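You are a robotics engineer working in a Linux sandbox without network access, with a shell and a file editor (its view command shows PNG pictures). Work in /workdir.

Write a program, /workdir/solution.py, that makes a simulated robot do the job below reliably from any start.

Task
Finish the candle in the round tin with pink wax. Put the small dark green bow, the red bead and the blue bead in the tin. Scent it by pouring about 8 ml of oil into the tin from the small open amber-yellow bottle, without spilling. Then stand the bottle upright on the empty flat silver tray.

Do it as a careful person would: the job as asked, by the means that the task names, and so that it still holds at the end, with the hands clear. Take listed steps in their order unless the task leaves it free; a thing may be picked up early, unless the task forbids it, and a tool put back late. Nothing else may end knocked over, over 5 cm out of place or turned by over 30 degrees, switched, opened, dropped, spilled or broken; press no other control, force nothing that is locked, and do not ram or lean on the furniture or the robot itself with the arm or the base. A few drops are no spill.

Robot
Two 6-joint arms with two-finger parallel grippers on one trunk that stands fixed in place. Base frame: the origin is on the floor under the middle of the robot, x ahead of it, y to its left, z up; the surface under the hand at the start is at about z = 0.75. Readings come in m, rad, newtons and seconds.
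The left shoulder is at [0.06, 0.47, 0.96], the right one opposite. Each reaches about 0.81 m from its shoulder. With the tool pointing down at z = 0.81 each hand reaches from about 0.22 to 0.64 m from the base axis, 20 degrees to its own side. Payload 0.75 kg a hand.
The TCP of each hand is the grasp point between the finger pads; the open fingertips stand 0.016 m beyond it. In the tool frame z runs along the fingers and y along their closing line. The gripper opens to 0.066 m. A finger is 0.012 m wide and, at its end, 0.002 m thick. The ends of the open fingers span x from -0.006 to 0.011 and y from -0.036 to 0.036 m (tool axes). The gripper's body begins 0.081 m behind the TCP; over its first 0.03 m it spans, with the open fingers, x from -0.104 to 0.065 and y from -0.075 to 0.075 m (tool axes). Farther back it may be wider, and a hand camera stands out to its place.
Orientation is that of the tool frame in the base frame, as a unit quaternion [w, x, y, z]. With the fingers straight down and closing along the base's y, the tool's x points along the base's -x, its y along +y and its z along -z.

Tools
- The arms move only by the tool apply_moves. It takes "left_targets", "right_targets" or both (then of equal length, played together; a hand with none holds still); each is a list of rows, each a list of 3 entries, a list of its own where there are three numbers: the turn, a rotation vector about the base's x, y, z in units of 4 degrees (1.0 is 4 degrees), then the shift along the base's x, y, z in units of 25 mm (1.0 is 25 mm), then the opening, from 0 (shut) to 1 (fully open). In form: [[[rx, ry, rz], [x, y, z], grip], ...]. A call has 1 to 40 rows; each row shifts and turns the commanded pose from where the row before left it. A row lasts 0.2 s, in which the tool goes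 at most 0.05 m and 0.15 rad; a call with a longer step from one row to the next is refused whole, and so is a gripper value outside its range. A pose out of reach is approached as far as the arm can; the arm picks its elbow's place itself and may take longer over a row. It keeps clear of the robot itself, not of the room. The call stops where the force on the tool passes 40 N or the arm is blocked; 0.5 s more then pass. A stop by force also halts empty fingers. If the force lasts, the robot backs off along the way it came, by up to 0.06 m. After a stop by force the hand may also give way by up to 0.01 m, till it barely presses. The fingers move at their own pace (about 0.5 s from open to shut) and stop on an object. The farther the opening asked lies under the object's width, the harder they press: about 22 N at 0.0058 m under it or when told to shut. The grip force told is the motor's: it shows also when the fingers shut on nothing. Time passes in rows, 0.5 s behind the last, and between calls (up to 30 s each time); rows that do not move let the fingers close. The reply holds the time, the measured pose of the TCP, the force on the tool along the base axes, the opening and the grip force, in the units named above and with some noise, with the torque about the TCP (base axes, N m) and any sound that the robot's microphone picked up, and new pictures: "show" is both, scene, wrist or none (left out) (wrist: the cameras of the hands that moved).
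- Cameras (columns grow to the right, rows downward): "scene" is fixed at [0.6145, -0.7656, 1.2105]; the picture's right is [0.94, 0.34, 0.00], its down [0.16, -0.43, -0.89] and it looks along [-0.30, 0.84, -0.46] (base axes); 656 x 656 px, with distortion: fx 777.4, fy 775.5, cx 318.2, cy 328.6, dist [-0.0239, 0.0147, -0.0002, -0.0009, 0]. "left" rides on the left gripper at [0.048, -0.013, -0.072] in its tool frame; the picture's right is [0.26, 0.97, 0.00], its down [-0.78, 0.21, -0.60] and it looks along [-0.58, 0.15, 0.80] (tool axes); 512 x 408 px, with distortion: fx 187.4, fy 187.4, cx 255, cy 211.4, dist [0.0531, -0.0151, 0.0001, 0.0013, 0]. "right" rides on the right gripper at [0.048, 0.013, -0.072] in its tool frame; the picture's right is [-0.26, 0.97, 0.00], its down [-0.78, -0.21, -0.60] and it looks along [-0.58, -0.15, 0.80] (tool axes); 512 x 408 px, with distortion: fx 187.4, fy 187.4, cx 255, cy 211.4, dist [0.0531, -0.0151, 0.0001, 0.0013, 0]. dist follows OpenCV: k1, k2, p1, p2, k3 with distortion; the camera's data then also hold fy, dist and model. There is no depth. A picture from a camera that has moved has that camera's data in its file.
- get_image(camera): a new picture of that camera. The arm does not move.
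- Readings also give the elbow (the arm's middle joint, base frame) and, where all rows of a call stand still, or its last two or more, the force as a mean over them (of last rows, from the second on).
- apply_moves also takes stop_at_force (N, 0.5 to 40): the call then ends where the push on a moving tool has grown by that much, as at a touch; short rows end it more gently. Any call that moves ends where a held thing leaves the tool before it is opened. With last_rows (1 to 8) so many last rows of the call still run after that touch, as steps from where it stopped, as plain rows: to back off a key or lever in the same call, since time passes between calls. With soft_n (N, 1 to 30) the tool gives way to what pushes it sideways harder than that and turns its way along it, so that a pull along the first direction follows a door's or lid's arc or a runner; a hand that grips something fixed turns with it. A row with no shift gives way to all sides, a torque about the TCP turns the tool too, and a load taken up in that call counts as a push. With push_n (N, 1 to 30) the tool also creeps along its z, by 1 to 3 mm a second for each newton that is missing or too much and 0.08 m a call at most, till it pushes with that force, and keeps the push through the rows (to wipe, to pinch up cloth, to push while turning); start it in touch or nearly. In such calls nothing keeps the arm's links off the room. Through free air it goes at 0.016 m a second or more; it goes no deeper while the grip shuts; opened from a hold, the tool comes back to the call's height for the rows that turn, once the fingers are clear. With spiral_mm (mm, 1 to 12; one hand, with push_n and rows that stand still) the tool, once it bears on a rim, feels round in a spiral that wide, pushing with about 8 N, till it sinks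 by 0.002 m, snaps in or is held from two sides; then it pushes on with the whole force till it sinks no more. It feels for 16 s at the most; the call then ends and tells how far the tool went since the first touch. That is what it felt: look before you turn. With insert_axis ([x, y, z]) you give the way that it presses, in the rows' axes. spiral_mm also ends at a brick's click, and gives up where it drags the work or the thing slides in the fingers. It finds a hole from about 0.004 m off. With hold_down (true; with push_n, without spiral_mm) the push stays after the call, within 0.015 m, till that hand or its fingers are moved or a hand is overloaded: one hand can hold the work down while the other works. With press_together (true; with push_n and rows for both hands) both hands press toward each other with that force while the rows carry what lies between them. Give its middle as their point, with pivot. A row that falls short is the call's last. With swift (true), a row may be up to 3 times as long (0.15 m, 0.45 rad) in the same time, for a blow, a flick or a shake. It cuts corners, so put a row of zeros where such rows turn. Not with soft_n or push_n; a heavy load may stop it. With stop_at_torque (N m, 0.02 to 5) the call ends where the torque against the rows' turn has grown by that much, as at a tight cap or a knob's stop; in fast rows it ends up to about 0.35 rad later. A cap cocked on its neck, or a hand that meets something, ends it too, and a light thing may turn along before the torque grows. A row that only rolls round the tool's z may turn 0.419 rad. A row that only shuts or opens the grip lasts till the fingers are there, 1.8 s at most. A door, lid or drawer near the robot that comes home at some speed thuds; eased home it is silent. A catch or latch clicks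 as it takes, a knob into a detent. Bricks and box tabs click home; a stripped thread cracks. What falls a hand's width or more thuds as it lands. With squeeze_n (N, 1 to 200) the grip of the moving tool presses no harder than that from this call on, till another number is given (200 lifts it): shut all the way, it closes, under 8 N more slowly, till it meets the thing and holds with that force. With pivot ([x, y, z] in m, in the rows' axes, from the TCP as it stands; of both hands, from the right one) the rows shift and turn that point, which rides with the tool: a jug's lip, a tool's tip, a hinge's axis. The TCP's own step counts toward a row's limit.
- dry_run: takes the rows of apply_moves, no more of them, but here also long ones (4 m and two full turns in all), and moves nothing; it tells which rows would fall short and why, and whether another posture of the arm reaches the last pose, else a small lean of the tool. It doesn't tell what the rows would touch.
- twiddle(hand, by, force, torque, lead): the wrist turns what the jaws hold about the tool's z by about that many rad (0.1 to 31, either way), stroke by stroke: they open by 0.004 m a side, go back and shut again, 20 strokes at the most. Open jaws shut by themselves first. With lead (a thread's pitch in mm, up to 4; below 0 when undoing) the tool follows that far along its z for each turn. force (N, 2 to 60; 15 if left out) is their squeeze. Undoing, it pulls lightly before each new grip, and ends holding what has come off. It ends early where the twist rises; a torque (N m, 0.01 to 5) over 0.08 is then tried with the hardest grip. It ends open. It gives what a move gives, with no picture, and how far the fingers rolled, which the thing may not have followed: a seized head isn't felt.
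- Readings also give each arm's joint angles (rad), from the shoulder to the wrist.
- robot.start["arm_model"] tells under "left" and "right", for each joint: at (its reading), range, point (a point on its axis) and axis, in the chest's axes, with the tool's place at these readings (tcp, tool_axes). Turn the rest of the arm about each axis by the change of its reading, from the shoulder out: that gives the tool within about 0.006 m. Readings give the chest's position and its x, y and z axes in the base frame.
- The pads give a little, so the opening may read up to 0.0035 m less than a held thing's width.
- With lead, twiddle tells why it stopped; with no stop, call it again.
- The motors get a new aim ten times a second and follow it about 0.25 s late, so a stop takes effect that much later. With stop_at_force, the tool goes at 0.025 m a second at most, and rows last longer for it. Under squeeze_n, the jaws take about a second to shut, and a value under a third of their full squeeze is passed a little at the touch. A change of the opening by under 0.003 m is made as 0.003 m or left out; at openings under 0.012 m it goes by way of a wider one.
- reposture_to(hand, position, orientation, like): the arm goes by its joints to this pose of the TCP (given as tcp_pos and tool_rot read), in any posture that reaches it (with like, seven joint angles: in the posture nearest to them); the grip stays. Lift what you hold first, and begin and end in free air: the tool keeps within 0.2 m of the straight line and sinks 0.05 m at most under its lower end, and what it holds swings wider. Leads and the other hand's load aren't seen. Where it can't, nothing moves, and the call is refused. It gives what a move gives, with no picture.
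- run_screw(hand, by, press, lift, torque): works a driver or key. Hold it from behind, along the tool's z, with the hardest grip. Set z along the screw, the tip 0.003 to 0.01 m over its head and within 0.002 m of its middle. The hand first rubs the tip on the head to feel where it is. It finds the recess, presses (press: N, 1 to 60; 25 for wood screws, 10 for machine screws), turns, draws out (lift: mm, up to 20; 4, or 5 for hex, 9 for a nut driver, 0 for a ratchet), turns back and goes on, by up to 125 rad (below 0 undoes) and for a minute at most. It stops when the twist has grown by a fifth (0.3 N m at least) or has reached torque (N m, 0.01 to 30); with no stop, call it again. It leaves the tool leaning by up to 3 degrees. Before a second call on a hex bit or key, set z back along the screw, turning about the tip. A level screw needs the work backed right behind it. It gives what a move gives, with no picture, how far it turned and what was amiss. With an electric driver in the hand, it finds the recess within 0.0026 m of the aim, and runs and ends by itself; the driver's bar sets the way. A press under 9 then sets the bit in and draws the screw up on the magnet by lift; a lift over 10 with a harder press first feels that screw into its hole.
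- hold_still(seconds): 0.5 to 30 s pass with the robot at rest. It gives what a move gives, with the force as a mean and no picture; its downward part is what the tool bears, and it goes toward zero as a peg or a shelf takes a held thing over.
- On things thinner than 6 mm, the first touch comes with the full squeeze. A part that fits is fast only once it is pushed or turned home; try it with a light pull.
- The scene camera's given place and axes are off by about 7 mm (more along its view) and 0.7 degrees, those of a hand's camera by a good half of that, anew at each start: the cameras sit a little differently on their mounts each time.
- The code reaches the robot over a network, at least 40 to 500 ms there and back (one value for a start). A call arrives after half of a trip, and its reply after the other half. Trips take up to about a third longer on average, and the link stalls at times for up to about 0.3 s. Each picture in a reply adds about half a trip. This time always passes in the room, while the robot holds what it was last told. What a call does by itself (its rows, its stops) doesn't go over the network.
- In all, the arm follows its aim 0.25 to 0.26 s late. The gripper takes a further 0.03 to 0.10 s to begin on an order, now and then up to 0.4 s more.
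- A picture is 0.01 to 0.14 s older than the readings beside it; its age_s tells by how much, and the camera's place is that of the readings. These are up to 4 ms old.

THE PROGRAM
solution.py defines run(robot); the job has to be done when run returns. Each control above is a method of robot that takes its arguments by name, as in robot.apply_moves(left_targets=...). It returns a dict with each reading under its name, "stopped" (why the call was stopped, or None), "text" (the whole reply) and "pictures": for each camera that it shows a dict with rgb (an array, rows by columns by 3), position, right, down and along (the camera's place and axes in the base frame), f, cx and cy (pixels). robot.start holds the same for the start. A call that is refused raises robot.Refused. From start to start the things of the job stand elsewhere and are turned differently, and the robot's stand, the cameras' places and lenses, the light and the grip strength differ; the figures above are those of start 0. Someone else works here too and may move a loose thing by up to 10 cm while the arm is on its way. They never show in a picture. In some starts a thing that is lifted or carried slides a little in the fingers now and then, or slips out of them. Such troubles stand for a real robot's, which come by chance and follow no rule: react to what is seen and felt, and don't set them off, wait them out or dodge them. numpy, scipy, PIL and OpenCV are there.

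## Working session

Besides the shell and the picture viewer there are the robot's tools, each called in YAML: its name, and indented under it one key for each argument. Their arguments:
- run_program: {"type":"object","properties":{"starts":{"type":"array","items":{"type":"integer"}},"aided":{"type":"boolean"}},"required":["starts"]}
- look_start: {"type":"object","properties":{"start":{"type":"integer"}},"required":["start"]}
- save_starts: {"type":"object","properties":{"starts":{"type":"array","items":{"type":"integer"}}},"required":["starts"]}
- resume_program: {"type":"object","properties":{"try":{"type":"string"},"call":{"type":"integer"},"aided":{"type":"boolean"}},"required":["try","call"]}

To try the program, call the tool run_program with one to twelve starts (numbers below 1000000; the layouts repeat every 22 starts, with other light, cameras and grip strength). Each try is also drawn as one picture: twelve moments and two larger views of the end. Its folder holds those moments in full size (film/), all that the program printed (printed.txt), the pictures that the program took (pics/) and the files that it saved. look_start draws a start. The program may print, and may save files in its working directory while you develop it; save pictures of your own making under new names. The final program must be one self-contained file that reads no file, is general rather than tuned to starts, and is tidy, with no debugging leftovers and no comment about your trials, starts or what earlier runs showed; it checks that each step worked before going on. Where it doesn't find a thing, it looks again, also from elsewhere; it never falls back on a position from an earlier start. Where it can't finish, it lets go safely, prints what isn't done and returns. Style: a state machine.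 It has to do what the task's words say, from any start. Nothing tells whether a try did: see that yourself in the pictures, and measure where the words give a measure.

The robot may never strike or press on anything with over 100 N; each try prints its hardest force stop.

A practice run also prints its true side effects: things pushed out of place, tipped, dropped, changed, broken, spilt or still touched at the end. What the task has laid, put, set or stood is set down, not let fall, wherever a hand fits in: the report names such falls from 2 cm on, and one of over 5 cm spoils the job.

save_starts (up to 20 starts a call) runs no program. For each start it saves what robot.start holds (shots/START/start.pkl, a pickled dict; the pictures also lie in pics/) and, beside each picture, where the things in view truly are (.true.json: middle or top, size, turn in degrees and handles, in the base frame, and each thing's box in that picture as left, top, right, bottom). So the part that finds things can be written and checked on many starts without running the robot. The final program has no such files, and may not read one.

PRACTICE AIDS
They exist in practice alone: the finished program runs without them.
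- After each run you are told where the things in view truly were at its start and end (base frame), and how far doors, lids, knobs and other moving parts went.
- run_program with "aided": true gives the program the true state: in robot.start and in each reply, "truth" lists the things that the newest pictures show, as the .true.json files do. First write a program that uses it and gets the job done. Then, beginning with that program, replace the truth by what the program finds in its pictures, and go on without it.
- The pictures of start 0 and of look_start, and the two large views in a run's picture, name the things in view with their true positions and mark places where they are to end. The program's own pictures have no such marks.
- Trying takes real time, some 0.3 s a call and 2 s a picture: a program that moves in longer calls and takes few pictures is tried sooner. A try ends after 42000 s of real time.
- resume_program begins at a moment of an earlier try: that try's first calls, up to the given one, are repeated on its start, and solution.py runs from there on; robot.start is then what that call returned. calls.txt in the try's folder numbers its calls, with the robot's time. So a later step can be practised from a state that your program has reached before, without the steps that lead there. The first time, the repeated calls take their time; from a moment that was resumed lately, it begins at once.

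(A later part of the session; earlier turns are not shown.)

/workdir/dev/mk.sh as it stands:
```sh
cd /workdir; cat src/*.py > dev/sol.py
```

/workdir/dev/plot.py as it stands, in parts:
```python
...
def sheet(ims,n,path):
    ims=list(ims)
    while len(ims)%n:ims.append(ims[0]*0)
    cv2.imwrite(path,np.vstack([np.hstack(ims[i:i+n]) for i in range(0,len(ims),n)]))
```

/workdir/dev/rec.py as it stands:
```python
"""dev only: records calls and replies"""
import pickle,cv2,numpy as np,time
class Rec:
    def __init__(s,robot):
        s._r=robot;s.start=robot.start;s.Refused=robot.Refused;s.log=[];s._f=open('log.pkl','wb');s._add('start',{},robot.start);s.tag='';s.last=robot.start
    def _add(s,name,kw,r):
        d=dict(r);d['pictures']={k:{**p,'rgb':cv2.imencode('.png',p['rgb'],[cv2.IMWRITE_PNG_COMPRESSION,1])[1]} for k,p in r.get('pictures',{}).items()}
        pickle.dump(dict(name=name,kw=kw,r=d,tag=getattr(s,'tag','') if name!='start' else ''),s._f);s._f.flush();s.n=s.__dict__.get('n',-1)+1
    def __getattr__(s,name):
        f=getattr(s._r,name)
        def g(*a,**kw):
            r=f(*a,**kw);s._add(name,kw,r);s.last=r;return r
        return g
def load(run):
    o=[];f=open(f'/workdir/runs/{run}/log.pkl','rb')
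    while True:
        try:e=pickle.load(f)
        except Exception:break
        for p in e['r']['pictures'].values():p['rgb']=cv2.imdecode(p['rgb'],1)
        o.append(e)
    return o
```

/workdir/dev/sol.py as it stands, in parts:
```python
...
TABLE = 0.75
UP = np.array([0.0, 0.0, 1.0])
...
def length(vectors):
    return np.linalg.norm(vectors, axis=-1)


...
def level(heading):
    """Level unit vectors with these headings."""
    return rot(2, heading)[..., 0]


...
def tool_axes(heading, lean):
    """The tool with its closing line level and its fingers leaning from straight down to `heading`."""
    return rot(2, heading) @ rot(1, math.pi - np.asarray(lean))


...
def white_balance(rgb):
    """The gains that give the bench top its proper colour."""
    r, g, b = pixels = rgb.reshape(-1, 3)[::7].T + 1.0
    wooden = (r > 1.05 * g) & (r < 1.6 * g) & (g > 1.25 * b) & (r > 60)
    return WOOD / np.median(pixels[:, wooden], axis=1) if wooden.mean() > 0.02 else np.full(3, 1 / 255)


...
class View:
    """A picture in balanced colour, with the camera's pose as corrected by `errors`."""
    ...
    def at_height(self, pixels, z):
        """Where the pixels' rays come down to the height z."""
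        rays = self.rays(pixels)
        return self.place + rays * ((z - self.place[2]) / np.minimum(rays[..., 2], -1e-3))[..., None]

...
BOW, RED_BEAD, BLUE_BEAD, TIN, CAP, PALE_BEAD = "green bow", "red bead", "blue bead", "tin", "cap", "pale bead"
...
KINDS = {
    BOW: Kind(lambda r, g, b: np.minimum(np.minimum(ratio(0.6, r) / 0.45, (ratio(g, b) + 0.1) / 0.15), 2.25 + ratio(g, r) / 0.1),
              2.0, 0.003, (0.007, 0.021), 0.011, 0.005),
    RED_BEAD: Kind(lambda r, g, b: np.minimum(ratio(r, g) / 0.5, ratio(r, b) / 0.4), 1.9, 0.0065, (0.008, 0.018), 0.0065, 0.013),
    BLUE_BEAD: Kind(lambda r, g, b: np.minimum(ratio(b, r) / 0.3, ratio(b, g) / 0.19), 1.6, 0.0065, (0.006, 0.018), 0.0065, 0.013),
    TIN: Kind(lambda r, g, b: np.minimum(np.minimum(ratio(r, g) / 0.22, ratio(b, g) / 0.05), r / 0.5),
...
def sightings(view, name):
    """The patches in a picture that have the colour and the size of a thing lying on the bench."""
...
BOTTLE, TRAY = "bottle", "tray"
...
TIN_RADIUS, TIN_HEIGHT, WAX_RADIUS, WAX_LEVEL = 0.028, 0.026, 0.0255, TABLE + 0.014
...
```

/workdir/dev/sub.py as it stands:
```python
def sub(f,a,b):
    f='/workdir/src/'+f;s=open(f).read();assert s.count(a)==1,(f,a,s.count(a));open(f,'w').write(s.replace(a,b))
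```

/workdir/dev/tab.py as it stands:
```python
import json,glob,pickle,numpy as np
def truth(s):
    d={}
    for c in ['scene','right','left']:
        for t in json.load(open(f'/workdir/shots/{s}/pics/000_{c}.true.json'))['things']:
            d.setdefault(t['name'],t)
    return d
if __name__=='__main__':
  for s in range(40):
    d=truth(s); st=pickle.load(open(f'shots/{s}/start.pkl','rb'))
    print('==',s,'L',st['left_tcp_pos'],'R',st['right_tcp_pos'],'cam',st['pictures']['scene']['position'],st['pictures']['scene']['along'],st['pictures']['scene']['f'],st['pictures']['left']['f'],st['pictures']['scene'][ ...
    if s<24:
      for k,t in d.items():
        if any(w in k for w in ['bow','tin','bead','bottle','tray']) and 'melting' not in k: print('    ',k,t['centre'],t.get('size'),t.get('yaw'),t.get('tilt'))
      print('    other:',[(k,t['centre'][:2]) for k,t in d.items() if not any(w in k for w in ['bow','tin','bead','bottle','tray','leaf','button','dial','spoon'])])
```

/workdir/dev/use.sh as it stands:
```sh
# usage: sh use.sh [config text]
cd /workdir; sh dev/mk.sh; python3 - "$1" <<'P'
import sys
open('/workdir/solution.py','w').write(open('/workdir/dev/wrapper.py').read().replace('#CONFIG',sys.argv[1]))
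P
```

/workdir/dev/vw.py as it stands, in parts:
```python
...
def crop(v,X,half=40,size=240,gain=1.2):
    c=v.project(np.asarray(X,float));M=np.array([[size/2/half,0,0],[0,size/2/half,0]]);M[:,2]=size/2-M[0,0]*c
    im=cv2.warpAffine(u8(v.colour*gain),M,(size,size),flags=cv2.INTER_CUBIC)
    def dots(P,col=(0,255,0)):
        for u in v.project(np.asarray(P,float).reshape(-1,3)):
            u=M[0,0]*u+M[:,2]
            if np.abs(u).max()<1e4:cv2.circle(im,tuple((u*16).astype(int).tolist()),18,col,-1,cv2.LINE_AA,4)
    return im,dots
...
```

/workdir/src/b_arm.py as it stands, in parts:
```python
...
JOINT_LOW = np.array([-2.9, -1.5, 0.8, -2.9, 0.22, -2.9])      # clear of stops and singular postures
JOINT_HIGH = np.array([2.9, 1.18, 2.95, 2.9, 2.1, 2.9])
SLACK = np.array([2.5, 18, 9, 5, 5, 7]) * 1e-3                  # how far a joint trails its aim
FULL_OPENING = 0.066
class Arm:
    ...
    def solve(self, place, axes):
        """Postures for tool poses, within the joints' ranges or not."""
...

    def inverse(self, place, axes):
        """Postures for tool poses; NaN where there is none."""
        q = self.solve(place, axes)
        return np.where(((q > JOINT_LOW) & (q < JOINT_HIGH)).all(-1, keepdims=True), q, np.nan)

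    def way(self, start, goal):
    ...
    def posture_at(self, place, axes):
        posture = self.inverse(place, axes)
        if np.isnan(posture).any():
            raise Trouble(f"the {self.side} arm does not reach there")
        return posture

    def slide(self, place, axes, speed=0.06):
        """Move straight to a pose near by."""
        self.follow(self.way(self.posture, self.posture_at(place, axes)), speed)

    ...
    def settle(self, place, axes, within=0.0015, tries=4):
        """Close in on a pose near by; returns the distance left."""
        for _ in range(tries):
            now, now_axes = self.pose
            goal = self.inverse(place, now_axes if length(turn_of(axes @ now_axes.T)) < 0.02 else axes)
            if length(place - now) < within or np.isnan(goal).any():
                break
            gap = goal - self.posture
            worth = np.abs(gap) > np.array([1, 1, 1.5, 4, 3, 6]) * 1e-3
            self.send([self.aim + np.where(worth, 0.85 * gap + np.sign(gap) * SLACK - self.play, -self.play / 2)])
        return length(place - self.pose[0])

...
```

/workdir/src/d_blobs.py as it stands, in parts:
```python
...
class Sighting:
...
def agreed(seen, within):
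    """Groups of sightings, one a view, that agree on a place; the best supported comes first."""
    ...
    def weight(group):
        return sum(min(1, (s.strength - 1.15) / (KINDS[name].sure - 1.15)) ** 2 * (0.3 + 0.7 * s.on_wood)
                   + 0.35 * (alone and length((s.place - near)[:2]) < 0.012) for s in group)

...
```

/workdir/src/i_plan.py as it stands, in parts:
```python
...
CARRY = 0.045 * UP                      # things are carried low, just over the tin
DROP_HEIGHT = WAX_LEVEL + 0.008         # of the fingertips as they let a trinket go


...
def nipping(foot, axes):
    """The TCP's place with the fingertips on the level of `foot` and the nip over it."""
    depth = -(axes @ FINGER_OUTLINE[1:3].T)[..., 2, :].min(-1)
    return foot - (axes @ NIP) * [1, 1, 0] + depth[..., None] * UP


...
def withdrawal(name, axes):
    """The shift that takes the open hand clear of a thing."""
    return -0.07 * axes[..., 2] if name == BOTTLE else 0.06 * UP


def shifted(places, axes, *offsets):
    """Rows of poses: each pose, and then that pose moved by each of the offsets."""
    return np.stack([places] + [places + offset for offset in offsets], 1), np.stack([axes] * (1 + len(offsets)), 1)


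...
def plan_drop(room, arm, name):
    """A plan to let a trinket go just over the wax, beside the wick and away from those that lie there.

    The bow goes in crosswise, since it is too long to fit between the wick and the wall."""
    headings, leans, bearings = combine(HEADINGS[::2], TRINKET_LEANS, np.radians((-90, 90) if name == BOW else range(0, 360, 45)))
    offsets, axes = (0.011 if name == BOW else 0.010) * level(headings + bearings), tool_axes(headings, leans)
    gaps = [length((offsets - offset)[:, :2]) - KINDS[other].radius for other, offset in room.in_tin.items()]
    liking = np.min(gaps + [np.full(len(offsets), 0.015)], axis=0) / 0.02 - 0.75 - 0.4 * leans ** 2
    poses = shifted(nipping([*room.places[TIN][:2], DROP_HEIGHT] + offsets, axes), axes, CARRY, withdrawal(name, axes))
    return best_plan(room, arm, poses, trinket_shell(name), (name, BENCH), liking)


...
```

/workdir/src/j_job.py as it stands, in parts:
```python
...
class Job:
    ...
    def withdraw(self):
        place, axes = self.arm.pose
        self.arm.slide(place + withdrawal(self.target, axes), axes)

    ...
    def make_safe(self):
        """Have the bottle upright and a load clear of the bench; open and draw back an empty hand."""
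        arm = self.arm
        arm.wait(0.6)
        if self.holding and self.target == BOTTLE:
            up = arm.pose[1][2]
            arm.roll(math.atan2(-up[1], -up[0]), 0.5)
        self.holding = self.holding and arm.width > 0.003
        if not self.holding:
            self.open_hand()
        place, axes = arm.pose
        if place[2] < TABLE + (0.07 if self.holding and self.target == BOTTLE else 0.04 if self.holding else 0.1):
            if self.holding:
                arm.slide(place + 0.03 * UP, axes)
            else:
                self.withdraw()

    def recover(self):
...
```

View /workdir/runs/029_start103/film.png

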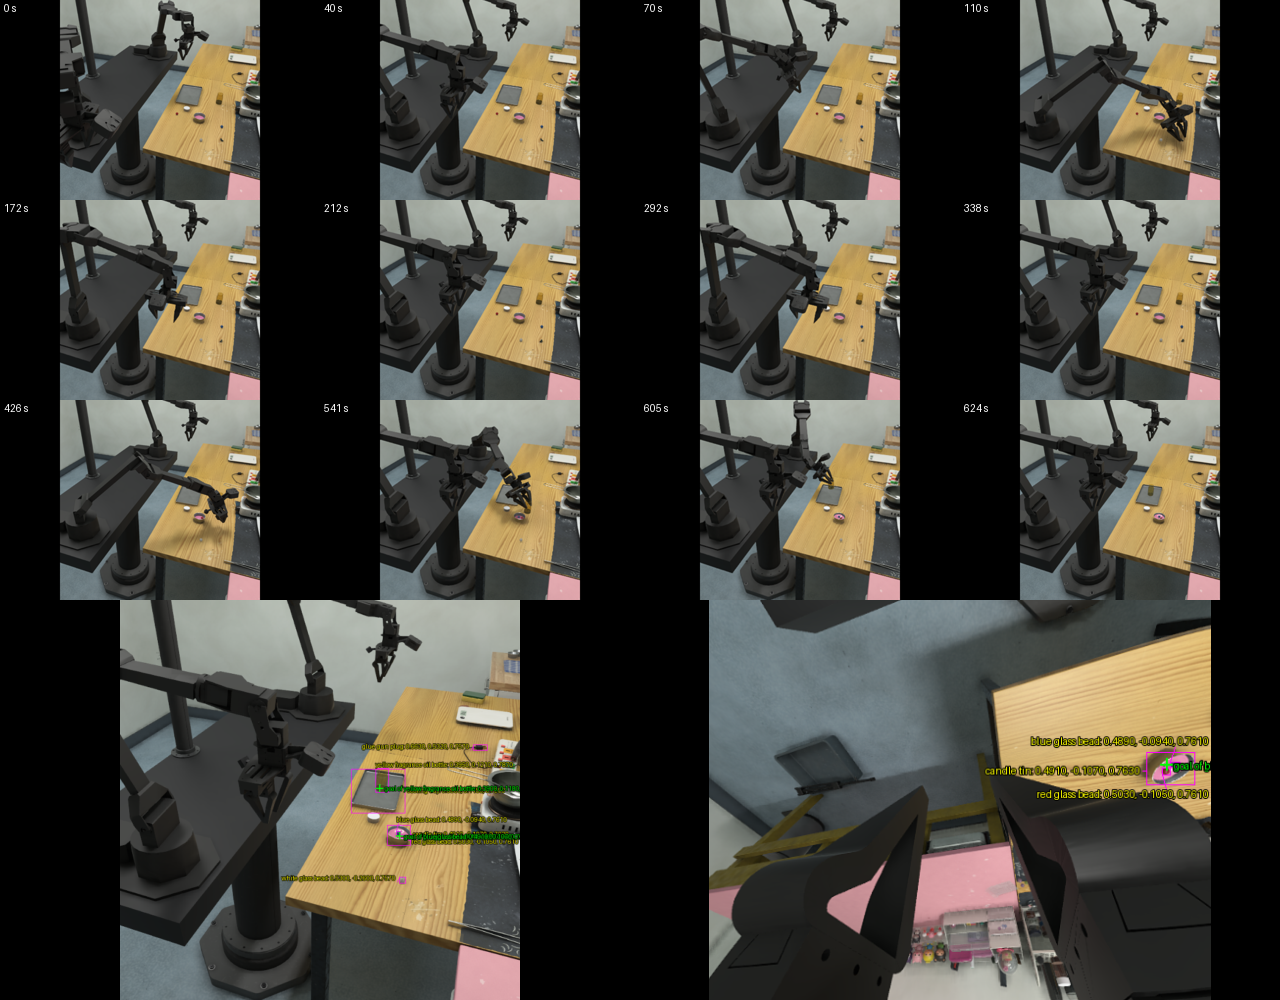

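```bash
cd /workdir/dev; cat > sheet.py <<'EOF'
import sys,os
from PIL import Image,ImageDraw
fs=sys.argv[1:];n=4;w,h=400,385
W=Image.new('RGB',(w*n,h*((len(fs)+n-1)//n)))
for i,a in enumerate(fs):
    run,p=a.split(':');im=Image.open(f'/workdir/runs/{run}/pics/{p}.png').convert('RGB')
    im=im.crop((130,70,400,330)).resize((w,h),Image.LANCZOS) if 'scene' not in p else im.resize((w,h))
    ImageDraw.Draw(im).text((4,4),a,fill=(0,255,255));W.paste(im,(w*(i%n),h*(i//n)))
W.save('/workdir/viz/sheet.png')
EOF
A=029_start103; B=029_start101; python3 sheet.py $A:058_right $A:062_right $A:131_right $A:192_right $B:059_right $B:064_right $B:070_right $B:127_right $B:129_right $B:183_right $B:188_right $B:205_right; python3 - <<'EOF'
import pickle,glob
f=sorted(glob.glob('/workdir/shots/*/start.pkl'))[0]
s=pickle.load(open(f,'rb'))
print(s['arm_model']['right']['range'])
EOF
cat ../src/d_blobs.py
```

```text
[[-3.05433, 3.05433], [-1.81514, 1.22173], [0.0, 0.0], [0.03491, 3.10669], [-3.05433, 3.05433], [-1.8326, 2.19911], [-3.05433, 3.05433]]
# ---------------------------------------------------------------------------------------------
# Small things, found by their colour

BOW, RED_BEAD, BLUE_BEAD, TIN, CAP, PALE_BEAD = "green bow", "red bead", "blue bead", "tin", "cap", "pale bead"


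@dataclass
class Kind:
    colour: object      # how well balanced r, g, b match it; 1 is the edge of the thing
    sure: float         # the match in a good view of it
    eye: float          # height of what that colour shows
    span: tuple         # least and greatest width of that
    radius: float
    height: float


def ratio(a, b):
    return np.log((a + 0.03) / (b + 0.03))


KINDS = {
    BOW: Kind(lambda r, g, b: np.minimum(np.minimum(ratio(0.6, r) / 0.45, (ratio(g, b) + 0.1) / 0.15), 2.25 + ratio(g, r) / 0.1),
              2.0, 0.003, (0.007, 0.021), 0.011, 0.005),
    RED_BEAD: Kind(lambda r, g, b: np.minimum(ratio(r, g) / 0.5, ratio(r, b) / 0.4), 1.9, 0.0065, (0.008, 0.018), 0.0065, 0.013),
    BLUE_BEAD: Kind(lambda r, g, b: np.minimum(ratio(b, r) / 0.3, ratio(b, g) / 0.19), 1.6, 0.0065, (0.006, 0.018), 0.0065, 0.013),
    TIN: Kind(lambda r, g, b: np.minimum(np.minimum(ratio(r, g) / 0.22, ratio(b, g) / 0.05), r / 0.5),
              1.5, 0.018, (0.022, 0.06), 0.029, 0.026),
    CAP: Kind(lambda r, g, b: np.minimum(b / 0.6, 0.2 / (np.abs(ratio(r, b)) + 1e-3)), 1.3, 0.015, (0.018, 0.043), 0.018, 0.015),
    PALE_BEAD: Kind(lambda r, g, b: np.minimum(0.3 / (np.abs(ratio(r, b)) + 1e-3), b / 0.4),
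                    1.25, 0.0065, (0.007, 0.017), 0.0065, 0.013),
}


@dataclass
class Sighting:
    view: View
    pixel: np.ndarray
    place: np.ndarray
    heading: float      # of its long side
    on_wood: float      # the share of its surroundings that is bare bench
    strength: float     # how well its colour matches


def woodiness(colour):
    r, g, b = np.moveaxis(colour, -1, 0)
    return (np.abs(ratio(r, g) - 0.19) < 0.13) & (np.abs(ratio(g, b) - 0.47) < 0.25) & (r > 0.3)


def sightings(view, name):
    """The patches in a picture that have the colour and the size of a thing lying on the bench."""
    kind = KINDS[name]
    match = kind.colour(*np.moveaxis(view.colour, -1, 0))
    mask = (match > 1).astype(np.uint8)
    found = []
    for contour in cv2.findContours(mask, cv2.RETR_LIST, cv2.CHAIN_APPROX_NONE)[0]:
        if len(contour) < 6 or cv2.contourArea(contour, True) > 0 or not view.free[contour[:, 0, 1], contour[:, 0, 0]].all():
            continue
        patch = cv2.fillPoly(np.zeros_like(mask), [contour if name == BOW else cv2.convexHull(contour)], 1)
        pixels = np.argwhere(patch)[:, ::-1]
        rays, points = view.rays(pixels), view.at_height(pixels, TABLE + kind.eye)
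        distance = length(points - view.place)
        areas = (rays @ view.axes[:, 2]) ** 3 * distance ** 2 / view.focal.prod()
        if distance.max() > view.reach:
            continue
        if "bead" in name:
            place = view.at_height(view.project(view.place + (areas / distance ** 2) @ rays * 1e3), TABLE + kind.eye)
        else:
            areas = areas / -rays[:, 2]
            place = areas @ points / areas.sum()
        spread, directions = np.linalg.eigh(np.cov(points[:, :2].T))
        if not kind.span[0] < 2 * math.sqrt(areas.sum() / math.pi) < kind.span[1] or spread[1] > (1.2 * kind.radius) ** 2:
            continue
        ring = place + (kind.radius + 0.012) * level(np.arange(16) * math.pi / 8)
        found.append(Sighting(view, view.project(place), place, math.atan2(*directions[::-1, 1]),
                              woodiness(sample(view.colour, view.project(ring))).mean(),
                              np.percentile(match[patch > 0], 75)))
    return found


def agreed(seen, within):
    """Groups of sightings, one a view, that agree on a place; the best supported comes first."""
    groups, seen = [], list(seen)
    while seen:
        places = np.array([s.place for s in seen])
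        near = length(places[:, None] - places) < within
        middle = np.median(places[near[near.sum(1).argmax()]], axis=0)
        gaps = length(places - middle)
        order = [i for i in np.argsort(-gaps) if gaps[i] <= max(within, gaps.min())]
        groups.append(list({id(seen[i].view): seen[i] for i in order}.values()))
        seen = [s for i, s in enumerate(seen) if i not in order]
    return groups


def find_small(name, views, near, within):
    """The nearest camera's sighting of a small thing, or None. In a single view, `near` is where it is expected."""
    alone = len(views) == 1

    def weight(group):
        return sum(min(1, (s.strength - 1.15) / (KINDS[name].sure - 1.15)) ** 2 * (0.3 + 0.7 * s.on_wood)
                   + 0.35 * (alone and length((s.place - near)[:2]) < 0.012) for s in group)

    seen = [s for view in views for s in sightings(view, name) if s.strength > 1.15 and length((s.place - near)[:2]) < within]
    group = max(agreed(seen, 0.008), key=weight, default=[])
    return min(group, key=lambda s: length(s.place - s.view.place)) if weight(group) > (0.4 if alone else 0.75) else None
```

View /workdir/viz/sheet.png

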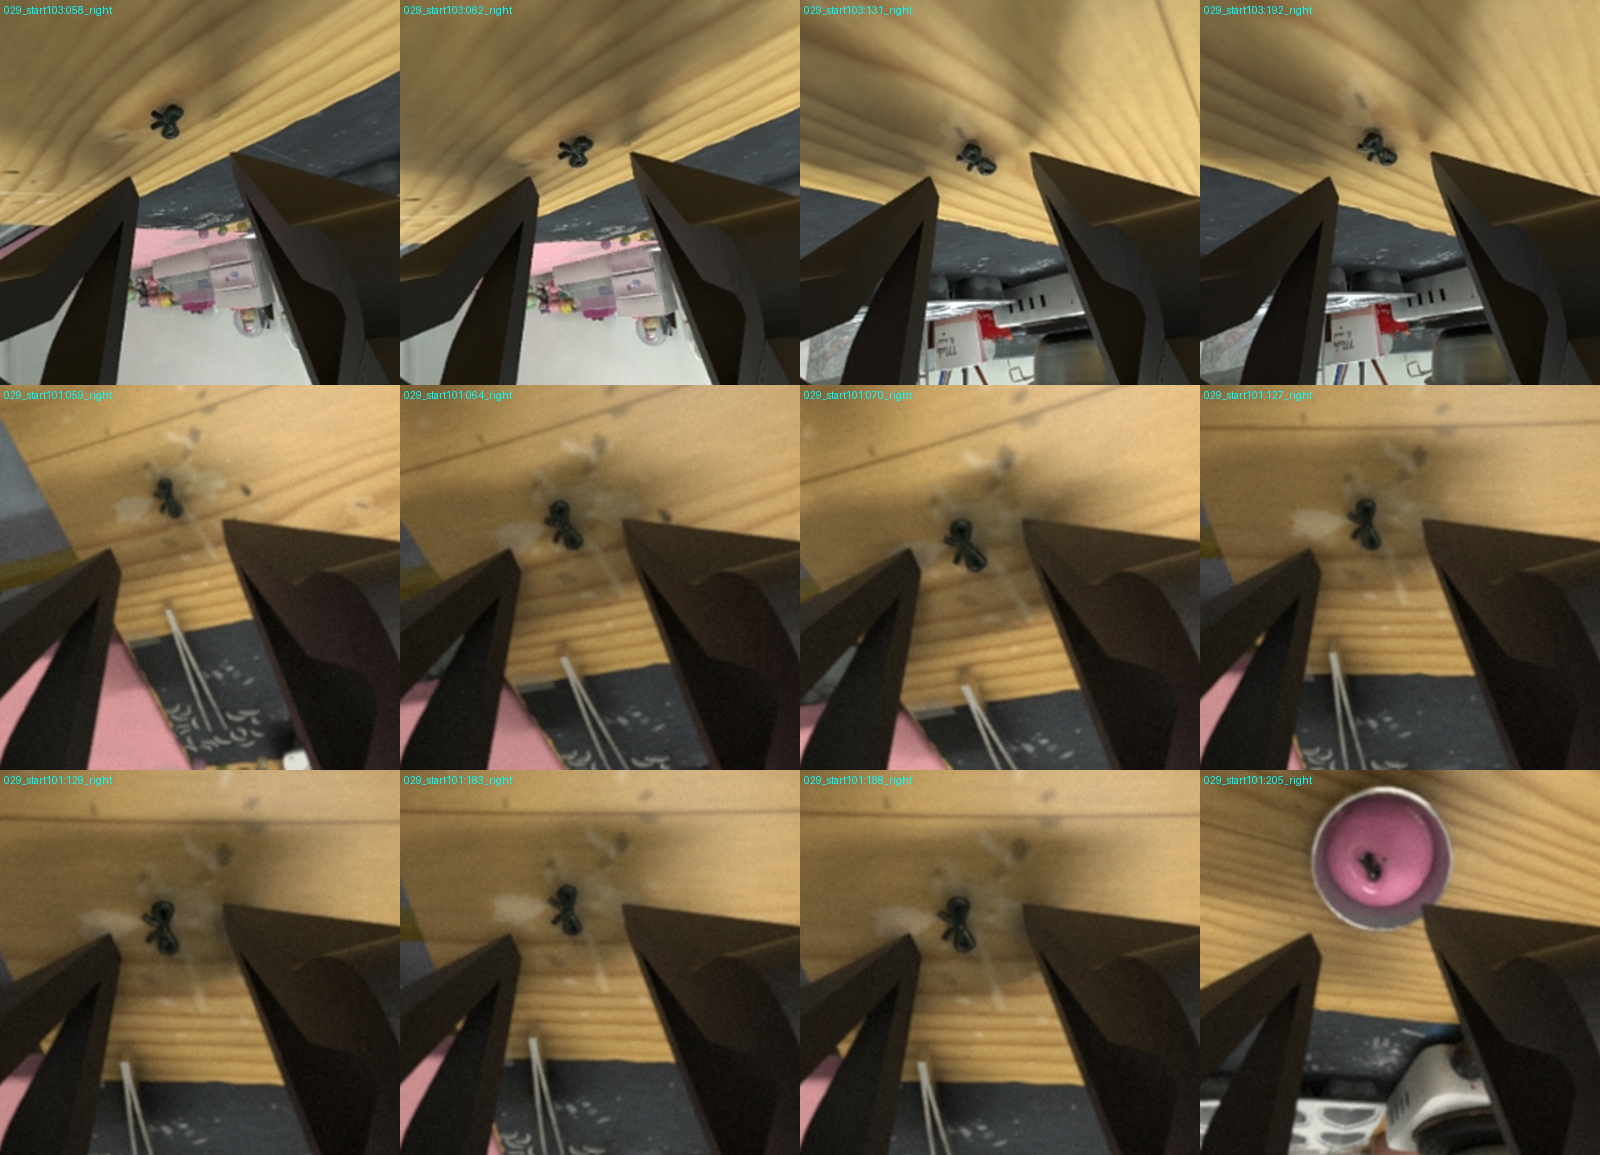

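```bash
cd /workdir/dev; cat ../src/c_view.py | sed -n 1,100p; cat ../runs/029_start101/pics/070_right.json | head -c 900; cat off.py | head -40
```

```text
# ---------------------------------------------------------------------------------------------
# Pictures

WOOD = np.array([0.72, 0.60, 0.37])     # the bench top in balanced colour

# One finger in the tool frame, y counted from its pad: the outline that the hand's camera sees,
# and the corners of a wedge that holds it.
FINGER_OUTLINE = np.array([[13.8, 17, -14.7], [9, 0, 15.3], [-1, 0, 15.3], [-12.8, 3.4, -14.7]]) * 1e-3
FINGER_WEDGE = np.array([[9, 0, 15.5], [-1, 0, 15.5], [14, 17, -15], [-14, 2, -15], [18, 0, -40], [18, 28, -40],
                         [-25, 2, -40], [-30, 2, -60]]) * 1e-3


def white_balance(rgb):
    """The gains that give the bench top its proper colour."""
    r, g, b = pixels = rgb.reshape(-1, 3)[::7].T + 1.0
    wooden = (r > 1.05 * g) & (r < 1.6 * g) & (g > 1.25 * b) & (r > 60)
    return WOOD / np.median(pixels[:, wooden], axis=1) if wooden.mean() > 0.02 else np.full(3, 1 / 255)


def sample(image, pixels):
    """Picture values at pixel positions of any shape."""
    flat = pixels.reshape(-1, 2).astype(np.float32)
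    padded = np.vstack([flat, np.zeros((-len(flat) % 1024, 2), np.float32)]).reshape(-1, 1024, 2)
    values = cv2.remap(image, padded, None, cv2.INTER_LINEAR, borderMode=cv2.BORDER_REPLICATE)
    return values.reshape((-1,) + image.shape[2:])[:len(flat)].reshape(pixels.shape[:-1] + image.shape[2:])


def search(score, start, spread, rounds=8, count=600):
    """The values near `start` with the best score (cross-entropy method), and that score."""
    random = np.random.default_rng(0)
    middle, spread = np.array(start, float), np.array(spread, float)
    for step in range(rounds):
        trials = middle + spread * random.standard_normal((count, len(middle)))
        scores = score(trials, 1 - step / (rounds - 1))
        best = trials[np.argsort(-scores)[:count // 25]]
        middle, spread = best.mean(0), 0.8 * best.std(0) + 0.25 * spread
    return middle, scores.max()


class View:
    """A picture in balanced colour, with the camera's pose as corrected by `errors`."""

    def __init__(self, picture, gains, errors, arm=None):
        self.colour = cv2.GaussianBlur(picture["rgb"] * gains.astype(np.float32), (0, 0), 0.7)
        self.yellow = ratio(self.colour[..., 1], self.colour[..., 2])
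        dark = -np.log(self.colour[..., 2] + 0.05)
        self.amber = (self.yellow + 0.5 * dark * (self.yellow / 0.2).clip(0, 1)) / 1.75     # yellow and dark at once
        self.focal = np.array([picture["f"], picture.get("fy", picture["f"])])
        self.reach = 0.0026 * self.focal[0]     # where a pixel gets too wide for a bead
        self.centre = np.array([picture["cx"], picture["cy"]])
        self.lens = np.array(picture.get("dist", np.zeros(5)), float)
        self.told_place = np.array(picture["position"], float)
        self.told_axes = turn(turn_of(np.array([picture["right"], picture["down"], picture["along"]]).T))
        self.arm, self.errors = arm, errors
        if arm:
            self.reading, self.width = arm.reading, arm.width
            tcp, axes = arm.forward(arm.reading)
            self.told_place = (self.told_place - tcp + errors[6:9]) @ axes
            self.told_axes = axes.T @ self.told_axes
        self.correct()
        self.mask_fingers()

    def correct(self):
        self.tool = self.arm.forward(self.reading + self.errors[:6]) if self.arm else (np.zeros(3), np.eye(3))
        self.place = self.from_tool(self.told_place + self.errors[-3:])
        self.axes = self.tool[1] @ self.told_axes @ turn(self.errors[-6:-3])

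    def project(self, points):
        local = (points - self.place) @ self.axes
        flat = local[..., :2] / np.maximum(local[..., 2:], 1e-3)
        square = np.minimum((flat ** 2).sum(-1, keepdims=True), 3.5)
        k1, k2, p1, p2, _ = self.lens
        bent = flat * (1 + k1 * square + k2 * square ** 2 + 2 * (flat @ [[p2], [p1]])) + square * [p2, p1]
        return bent * self.focal + self.centre

    def rays(self, pixels):
        matrix = np.array([[self.focal[0], 0, self.centre[0]], [0, self.focal[1], self.centre[1]], [0, 0, 1]])
        flat = cv2.undistortPoints(np.array(pixels, float).reshape(-1, 1, 2), matrix, self.lens)[:, 0]
        return unit(np.c_[flat, np.ones(len(flat))] @ self.axes.T).reshape(np.shape(pixels)[:-1] + (3,))

    def at_height(self, pixels, z):
        """Where the pixels' rays come down to the height z."""
        rays = self.rays(pixels)
        return self.place + rays * ((z - self.place[2]) / np.minimum(rays[..., 2], -1e-3))[..., None]

    def from_tool(self, points):
        return self.tool[0] + points @ self.tool[1].T

    def shows(self, points):
        """Which points are in the picture, near enough to tell, and not behind the fingers."""
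        return (sample(self.free, self.project(points)) > 0) & (length(points - self.place) < self.reach)

    def across(self, image, line, gap):
        """How much greater `image` is on the right of each piece of a line than on its left; 0 if hidden."""
        pixels = self.project(line)
        middles, steps = (pixels[..., 1:, :] + pixels[..., :-1, :]) / 2, np.diff(pixels, axis=-2)
        right = gap * unit(steps[..., ::-1] * [-1, 1])
        return ((sample(image, middles + right) - sample(image, middles - right)).T * sample(self.free, middles).T).T

    def mask_fingers(self):
{"position": [0.4934, -0.3675, 0.8405], "right": [0.2266, 0.9703, -0.0837], "down": [0.7964, -0.1352, 0.5894], "along": [0.5606, -0.2003, -0.8034], "f": 187.4, "cx": 255.0, "cy": 211.4, "fy": 187.4, "dist": [0.0531, -0.0151, 0.0001, 0.0013, 0], "model": "radial", "age_s": 0.023}import sys;sys.path.insert(0,'/workdir/dev')
from sol import *
from rec import load
from tab import truth
from plot import sheet
import glob,os,pickle,time
np.set_printoptions(precision=1,suppress=True,linewidth=190)
TN={BOW:'green resin bow',RED_BEAD:'red glass bead',BLUE_BEAD:'blue glass bead',TIN:'candle tin',CAP:'yellow fragrance oil bottle cap',PALE_BEAD:'white glass bead','bottle':'yellow fragrance oil bottle','tray':'cooling tray'}
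class Fake:
    def __init__(s,start):s.start=start
def views_of(run,upto=None):
    L=load(run);rb=Fake(L[0]['r']);arms={s:Arm(rb,s) for s in('left','right')};G={k:white_balance(p['rgb']) for k,p in rb.start['pictures'].items()};se=np.zeros(6);V=[]
    for i,e in enumerate(L[:upto]):
        r=e['r']
        if 'left_joint angles' in r:
            for a in arms.values():a.read(r)
        for k,p in r['pictures'].items():
            v=View(p,G[k],arms[k].errors if k in arms else se,arms.get(k));v.cam=k;v.i=i;v.tag=e['tag'];v.truth=r.get('truth');V.append(v)
    s=int(run.split('start')[1]);T=truth(s%22);T={k:np.array(T[n]['centre']) for k,n in TN.items() if n in T}
    return arms,V,T
RUNS=[os.path.basename(r) for r in sorted(glob.glob('/workdir/runs/00[78]*'))]
def calib(arms,V):calibrate(list(arms.values()),V)
def cached(run):
    arms,V,T=views_of(run);C=pickle.load(open('/workdir/dev/cal.pkl','rb'))[run]
    arms['left'].errors[:]=C[0];arms['right'].errors[:]=C[1];[v for v in V if v.cam=='scene'][0].errors[:]=C[2]
    for v in V:v.correct();v.mask_fingers()
    P={n:np.median([s.place for s in agreed([s for v in V for s in sightings(v,n) if s.on_wood>.6 and s.place[0]<.7],.005)[0]],0) for n in(RED_BEAD,CAP,TIN)}
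    d=np.mean([P[n]-T[n] for n in P],0)*[1,1,0];T={k:t+d for k,t in T.items()};T['off']=T[CAP]*[1,1,0]-[.36,-.04,0]
    return arms,V,T
def u8(c):return (np.clip(c[...,::-1],0,1)*255).astype(np.uint8).copy()
```

```bash
cd /workdir/dev; cat > picv.py <<'EOF'
from off import *
import json
from PIL import Image
def pic(run,name):
    d=f'/workdir/runs/{run}/pics/'
    p=json.load(open(d+name+'.json'));p['rgb']=np.array(Image.open(d+name+'.png').convert('RGB'))
    g=white_balance(np.array(Image.open(d+'000_'+name.split('_')[1]+'.png').convert('RGB')))
    return View(p,g,np.zeros(6))
if __name__=='__main__':
  for n in ('059','064','070','127','129','183','188'):
    v=pic('029_start101',n+'_right');kind=KINDS[BOW]
    match=kind.colour(*np.moveaxis(v.colour,-1,0));mask=(match>1).astype(np.uint8)
    N,lab,st,ce=cv2.connectedComponentsWithStats(mask)
    for k in range(1,N):
        if length(ce[k]-[238,170])<30 and st[k,4]>20:
            px=np.argwhere(lab==k)[:,::-1];P=v.at_height(px,TABLE+.003)
            print(n,st[k],'z',v.place[2],'spread',np.sqrt(np.linalg.eigvalsh(np.cov(P[:,:2].T)))*1e3,'str %.2f'%np.percentile(match[lab==k],75))
    print('   ',[(s.pixel.round(),round(s.on_wood,2),round(s.strength,2)) for s in sightings(v,BOW) if length(s.pixel-[238,170])<40])
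EOF
python3 picv.py
```

```text
059 [234 132  21  28 395] z 0.892 spread [3.1 5.6] str 1.88
    [(array([244., 146.]), np.float64(1.0), np.float32(1.88))]
064 [226 139  35  43 961] z 0.8539 spread [4.1 6.5] str 1.75
    [(array([244., 161.]), np.float64(0.94), np.float32(1.75))]
070 [ 226  153   71   45 1440] z 0.8405 spread [5.4 8.9] str 1.67
    []
127 [229 139  31  49 872] z 0.8556 spread [3.7 6.7] str 1.87
    [(array([245., 163.]), np.float64(0.94), np.float32(1.87))]
129 [ 226  144   70   63 2029] z 0.8418 spread [7.  8.2] str 1.48
129 [224 149   7   8  34] z 0.8418 spread [0.7 1.2] str 1.07
    []
183 [230 139  31  48 892] z 0.8549 spread [3.6 7.1] str 1.83
    [(array([246., 164.]), np.float64(0.94), np.float32(1.83))]
188 [ 223  144   39   57 1209] z 0.8419 spread [4.  7.4] str 1.79
    [(array([277., 173.]), np.float64(0.62), np.float32(1.28)), (array([242., 173.]), np.float64(0.69), np.float32(1.78))]
```

```bash
cd /workdir/dev; cat > ed.py <<'EOF'
from sub import sub
sub('d_blobs.py', '''def sightings(view, name):''', '''def sightings(view, name, edge=1.0):''')
sub('d_blobs.py', "mask = (match > 1).astype(np.uint8)", "mask = (match > edge).astype(np.uint8)")
sub('d_blobs.py', '''    seen = [s for view in views for s in sightings(view, name) if s.strength > 1.15 and length((s.place - near)[:2]) < within]
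    group = max(agreed(seen, 0.008), key=weight, default=[])
    return min(group, key=lambda s: length(s.place - s.view.place)) if weight(group) > (0.4 if alone else 0.75) else None
''', '''    for edge in (1.0, 1.3) if alone and views[0].arm else (1.0,):     # the hand's shadow can merge with a dark thing
        seen = [s for view in views for s in sightings(view, name, edge) if length((s.place - near)[:2]) < within]
        group = max(agreed([s for s in seen if s.strength > edge + 0.15], 0.008), key=weight, default=[])
        if weight(group) > (0.4 if alone else 0.75):
            return min(group, key=lambda s: length(s.place - s.view.place))
    return None
''')
EOF
python3 ed.py; sh mk.sh; python3 - <<'EOF'
from picv import *
for n in ('059','064','070','127','129','183','188'):
    v=pic('029_start101',n+'_right')
    print(n,[[(s.pixel.round(),(s.place[:2]*1e3).round(1),round(float(s.on_wood),2),round(float(s.strength),2)) for s in sightings(v,BOW,e) if length(s.pixel-[238,170])<60] for e in (1,1.3)])
EOF
for s in 102 105; do ls ../runs/029_start$s/pics | grep png | sed -n 23,30p | tr '\n' ' '; echo; done
```

```text
059 [[(array([197., 194.]), array([ 563.7, -448.6]), 0.56, 1.25), (array([244., 146.]), array([ 532.8, -395.1]), 1.0, 1.88)], [(array([244., 146.]), array([ 532.7, -395.4]), 1.0, 1.96)]]
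064 [[(array([244., 161.]), array([ 530.6, -390.2]), 0.94, 1.75)], [(array([241., 164.]), array([ 531.9, -391.8]), 0.94, 1.89)]]
070 [[], [(array([196., 194.]), array([ 537. , -419.5]), 0.69, 1.53), (array([243., 178.]), array([ 532.5, -390.8]), 0.75, 1.95)]]
127 [[(array([245., 163.]), array([ 532.9, -391.6]), 0.94, 1.87)], [(array([196., 198.]), array([ 558.2, -423.9]), 0.75, 1.52), (array([243., 164.]), array([ 533.5, -392.7]), 0.94, 2.04)]]
129 [[], [(array([241., 176.]), array([ 533.7, -391.2]), 0.69, 2.01)]]
183 [[(array([246., 164.]), array([ 533.3, -391.2]), 0.94, 1.83)], [(array([244., 164.]), array([ 533.7, -392.4]), 0.94, 2.0)]]
188 [[(array([277., 173.]), array([ 532.1, -371.7]), 0.62, 1.28), (array([242., 173.]), array([ 533.2, -389.6]), 0.69, 1.78)], [(array([238., 173.]), array([ 533.6, -391.6]), 0.69, 1.99)]]
054_scene.png 057_right.png 060_right.png 068_left.png 071_left.png 073_left.png 076_left.png 078_left.png 
052_scene.png 054_right.png 057_right.png 058_scene.png 065_left.png 068_left.png 070_left.png 072_left.png 
```

```bash
cd /workdir/dev; cat > ed.py <<'EOF'
from sub import sub
sub('i_plan.py', '''    offsets, axes = (0.011 if name == BOW else 0.010) * level(headings + bearings), tool_axes(headings, leans)
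''', '''    offsets, axes = DROP_RADIUS * level(headings + bearings), tool_axes(headings, leans)
''')
sub('i_plan.py', '''    poses = shifted(nipping([*room.places[TIN][:2], DROP_HEIGHT] + offsets, axes), axes, CARRY, withdrawal(name, axes))
''', '''    feet = [*room.places[TIN][:2], DROP_HEIGHT] + offsets + (name != BOW) * BEAD_BACK * level(headings)
    poses = shifted(nipping(feet, axes), axes, CARRY, withdrawal(name, axes))
''')
sub('i_plan.py', '''DROP_HEIGHT = WAX_LEVEL + 0.008         # of the fingertips as they let a trinket go
''', '''BEAD_BACK = 0.0025                      # how far behind the nip a bead comes to sit
DROP_HEIGHT = WAX_LEVEL + 0.008         # of the fingertips as they let a trinket go
DROP_RADIUS = 0.0112                    # midway between the wick and the tin's wall
''')
sub('b_arm.py', '''SLACK = np.array''', '''RESERVE = np.array([0.1, 0.03, 0.15, 0.1, 0.08, 0.1])           # what short moves may use beyond that
SLACK = np.array''')
sub('b_arm.py', '''    def inverse(self, place, axes):
        """Postures for tool poses; NaN where there is none."""
        q = self.solve(place, axes)
        return np.where(((q > JOINT_LOW) & (q < JOINT_HIGH)).all(-1, keepdims=True), q, np.nan)
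''', '''    def inverse(self, place, axes, reserve=0.0):
        """Postures for tool poses; NaN where there is none."""
        q = self.solve(place, axes)
        return np.where(((q > JOINT_LOW - reserve) & (q < JOINT_HIGH + reserve)).all(-1, keepdims=True), q, np.nan)
''')
sub('b_arm.py', '''        posture = self.inverse(place, axes)
        if np.isnan''', '''        posture = self.inverse(place, axes, RESERVE)
        if np.isnan''')
sub('b_arm.py', "< 0.02 else axes)", "< 0.02 else axes, RESERVE)")
sub('j_job.py', '''        if place[2] < TABLE + (0.07 if self.holding and self.target == BOTTLE else 0.04 if self.holding else 0.1):
            if self.holding:
                arm.slide(place + 0.03 * UP, axes)
            else:
                self.withdraw()
''', '''        low = place[2] < TABLE + (0.07 if self.holding and self.target == BOTTLE else 0.04 if self.holding else 0.1)
        away = place + (0.03 * UP if self.holding else withdrawal(self.target, axes))
        if low and not np.isnan(arm.inverse(away, axes, RESERVE)).any():
            arm.slide(away, axes)
''')
EOF
python3 ed.py; sh mk.sh; grep -n "withdraw()" ../src/*.py; sh use.sh ""
```

```text
../src/j_job.py:217:        self.withdraw()
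```

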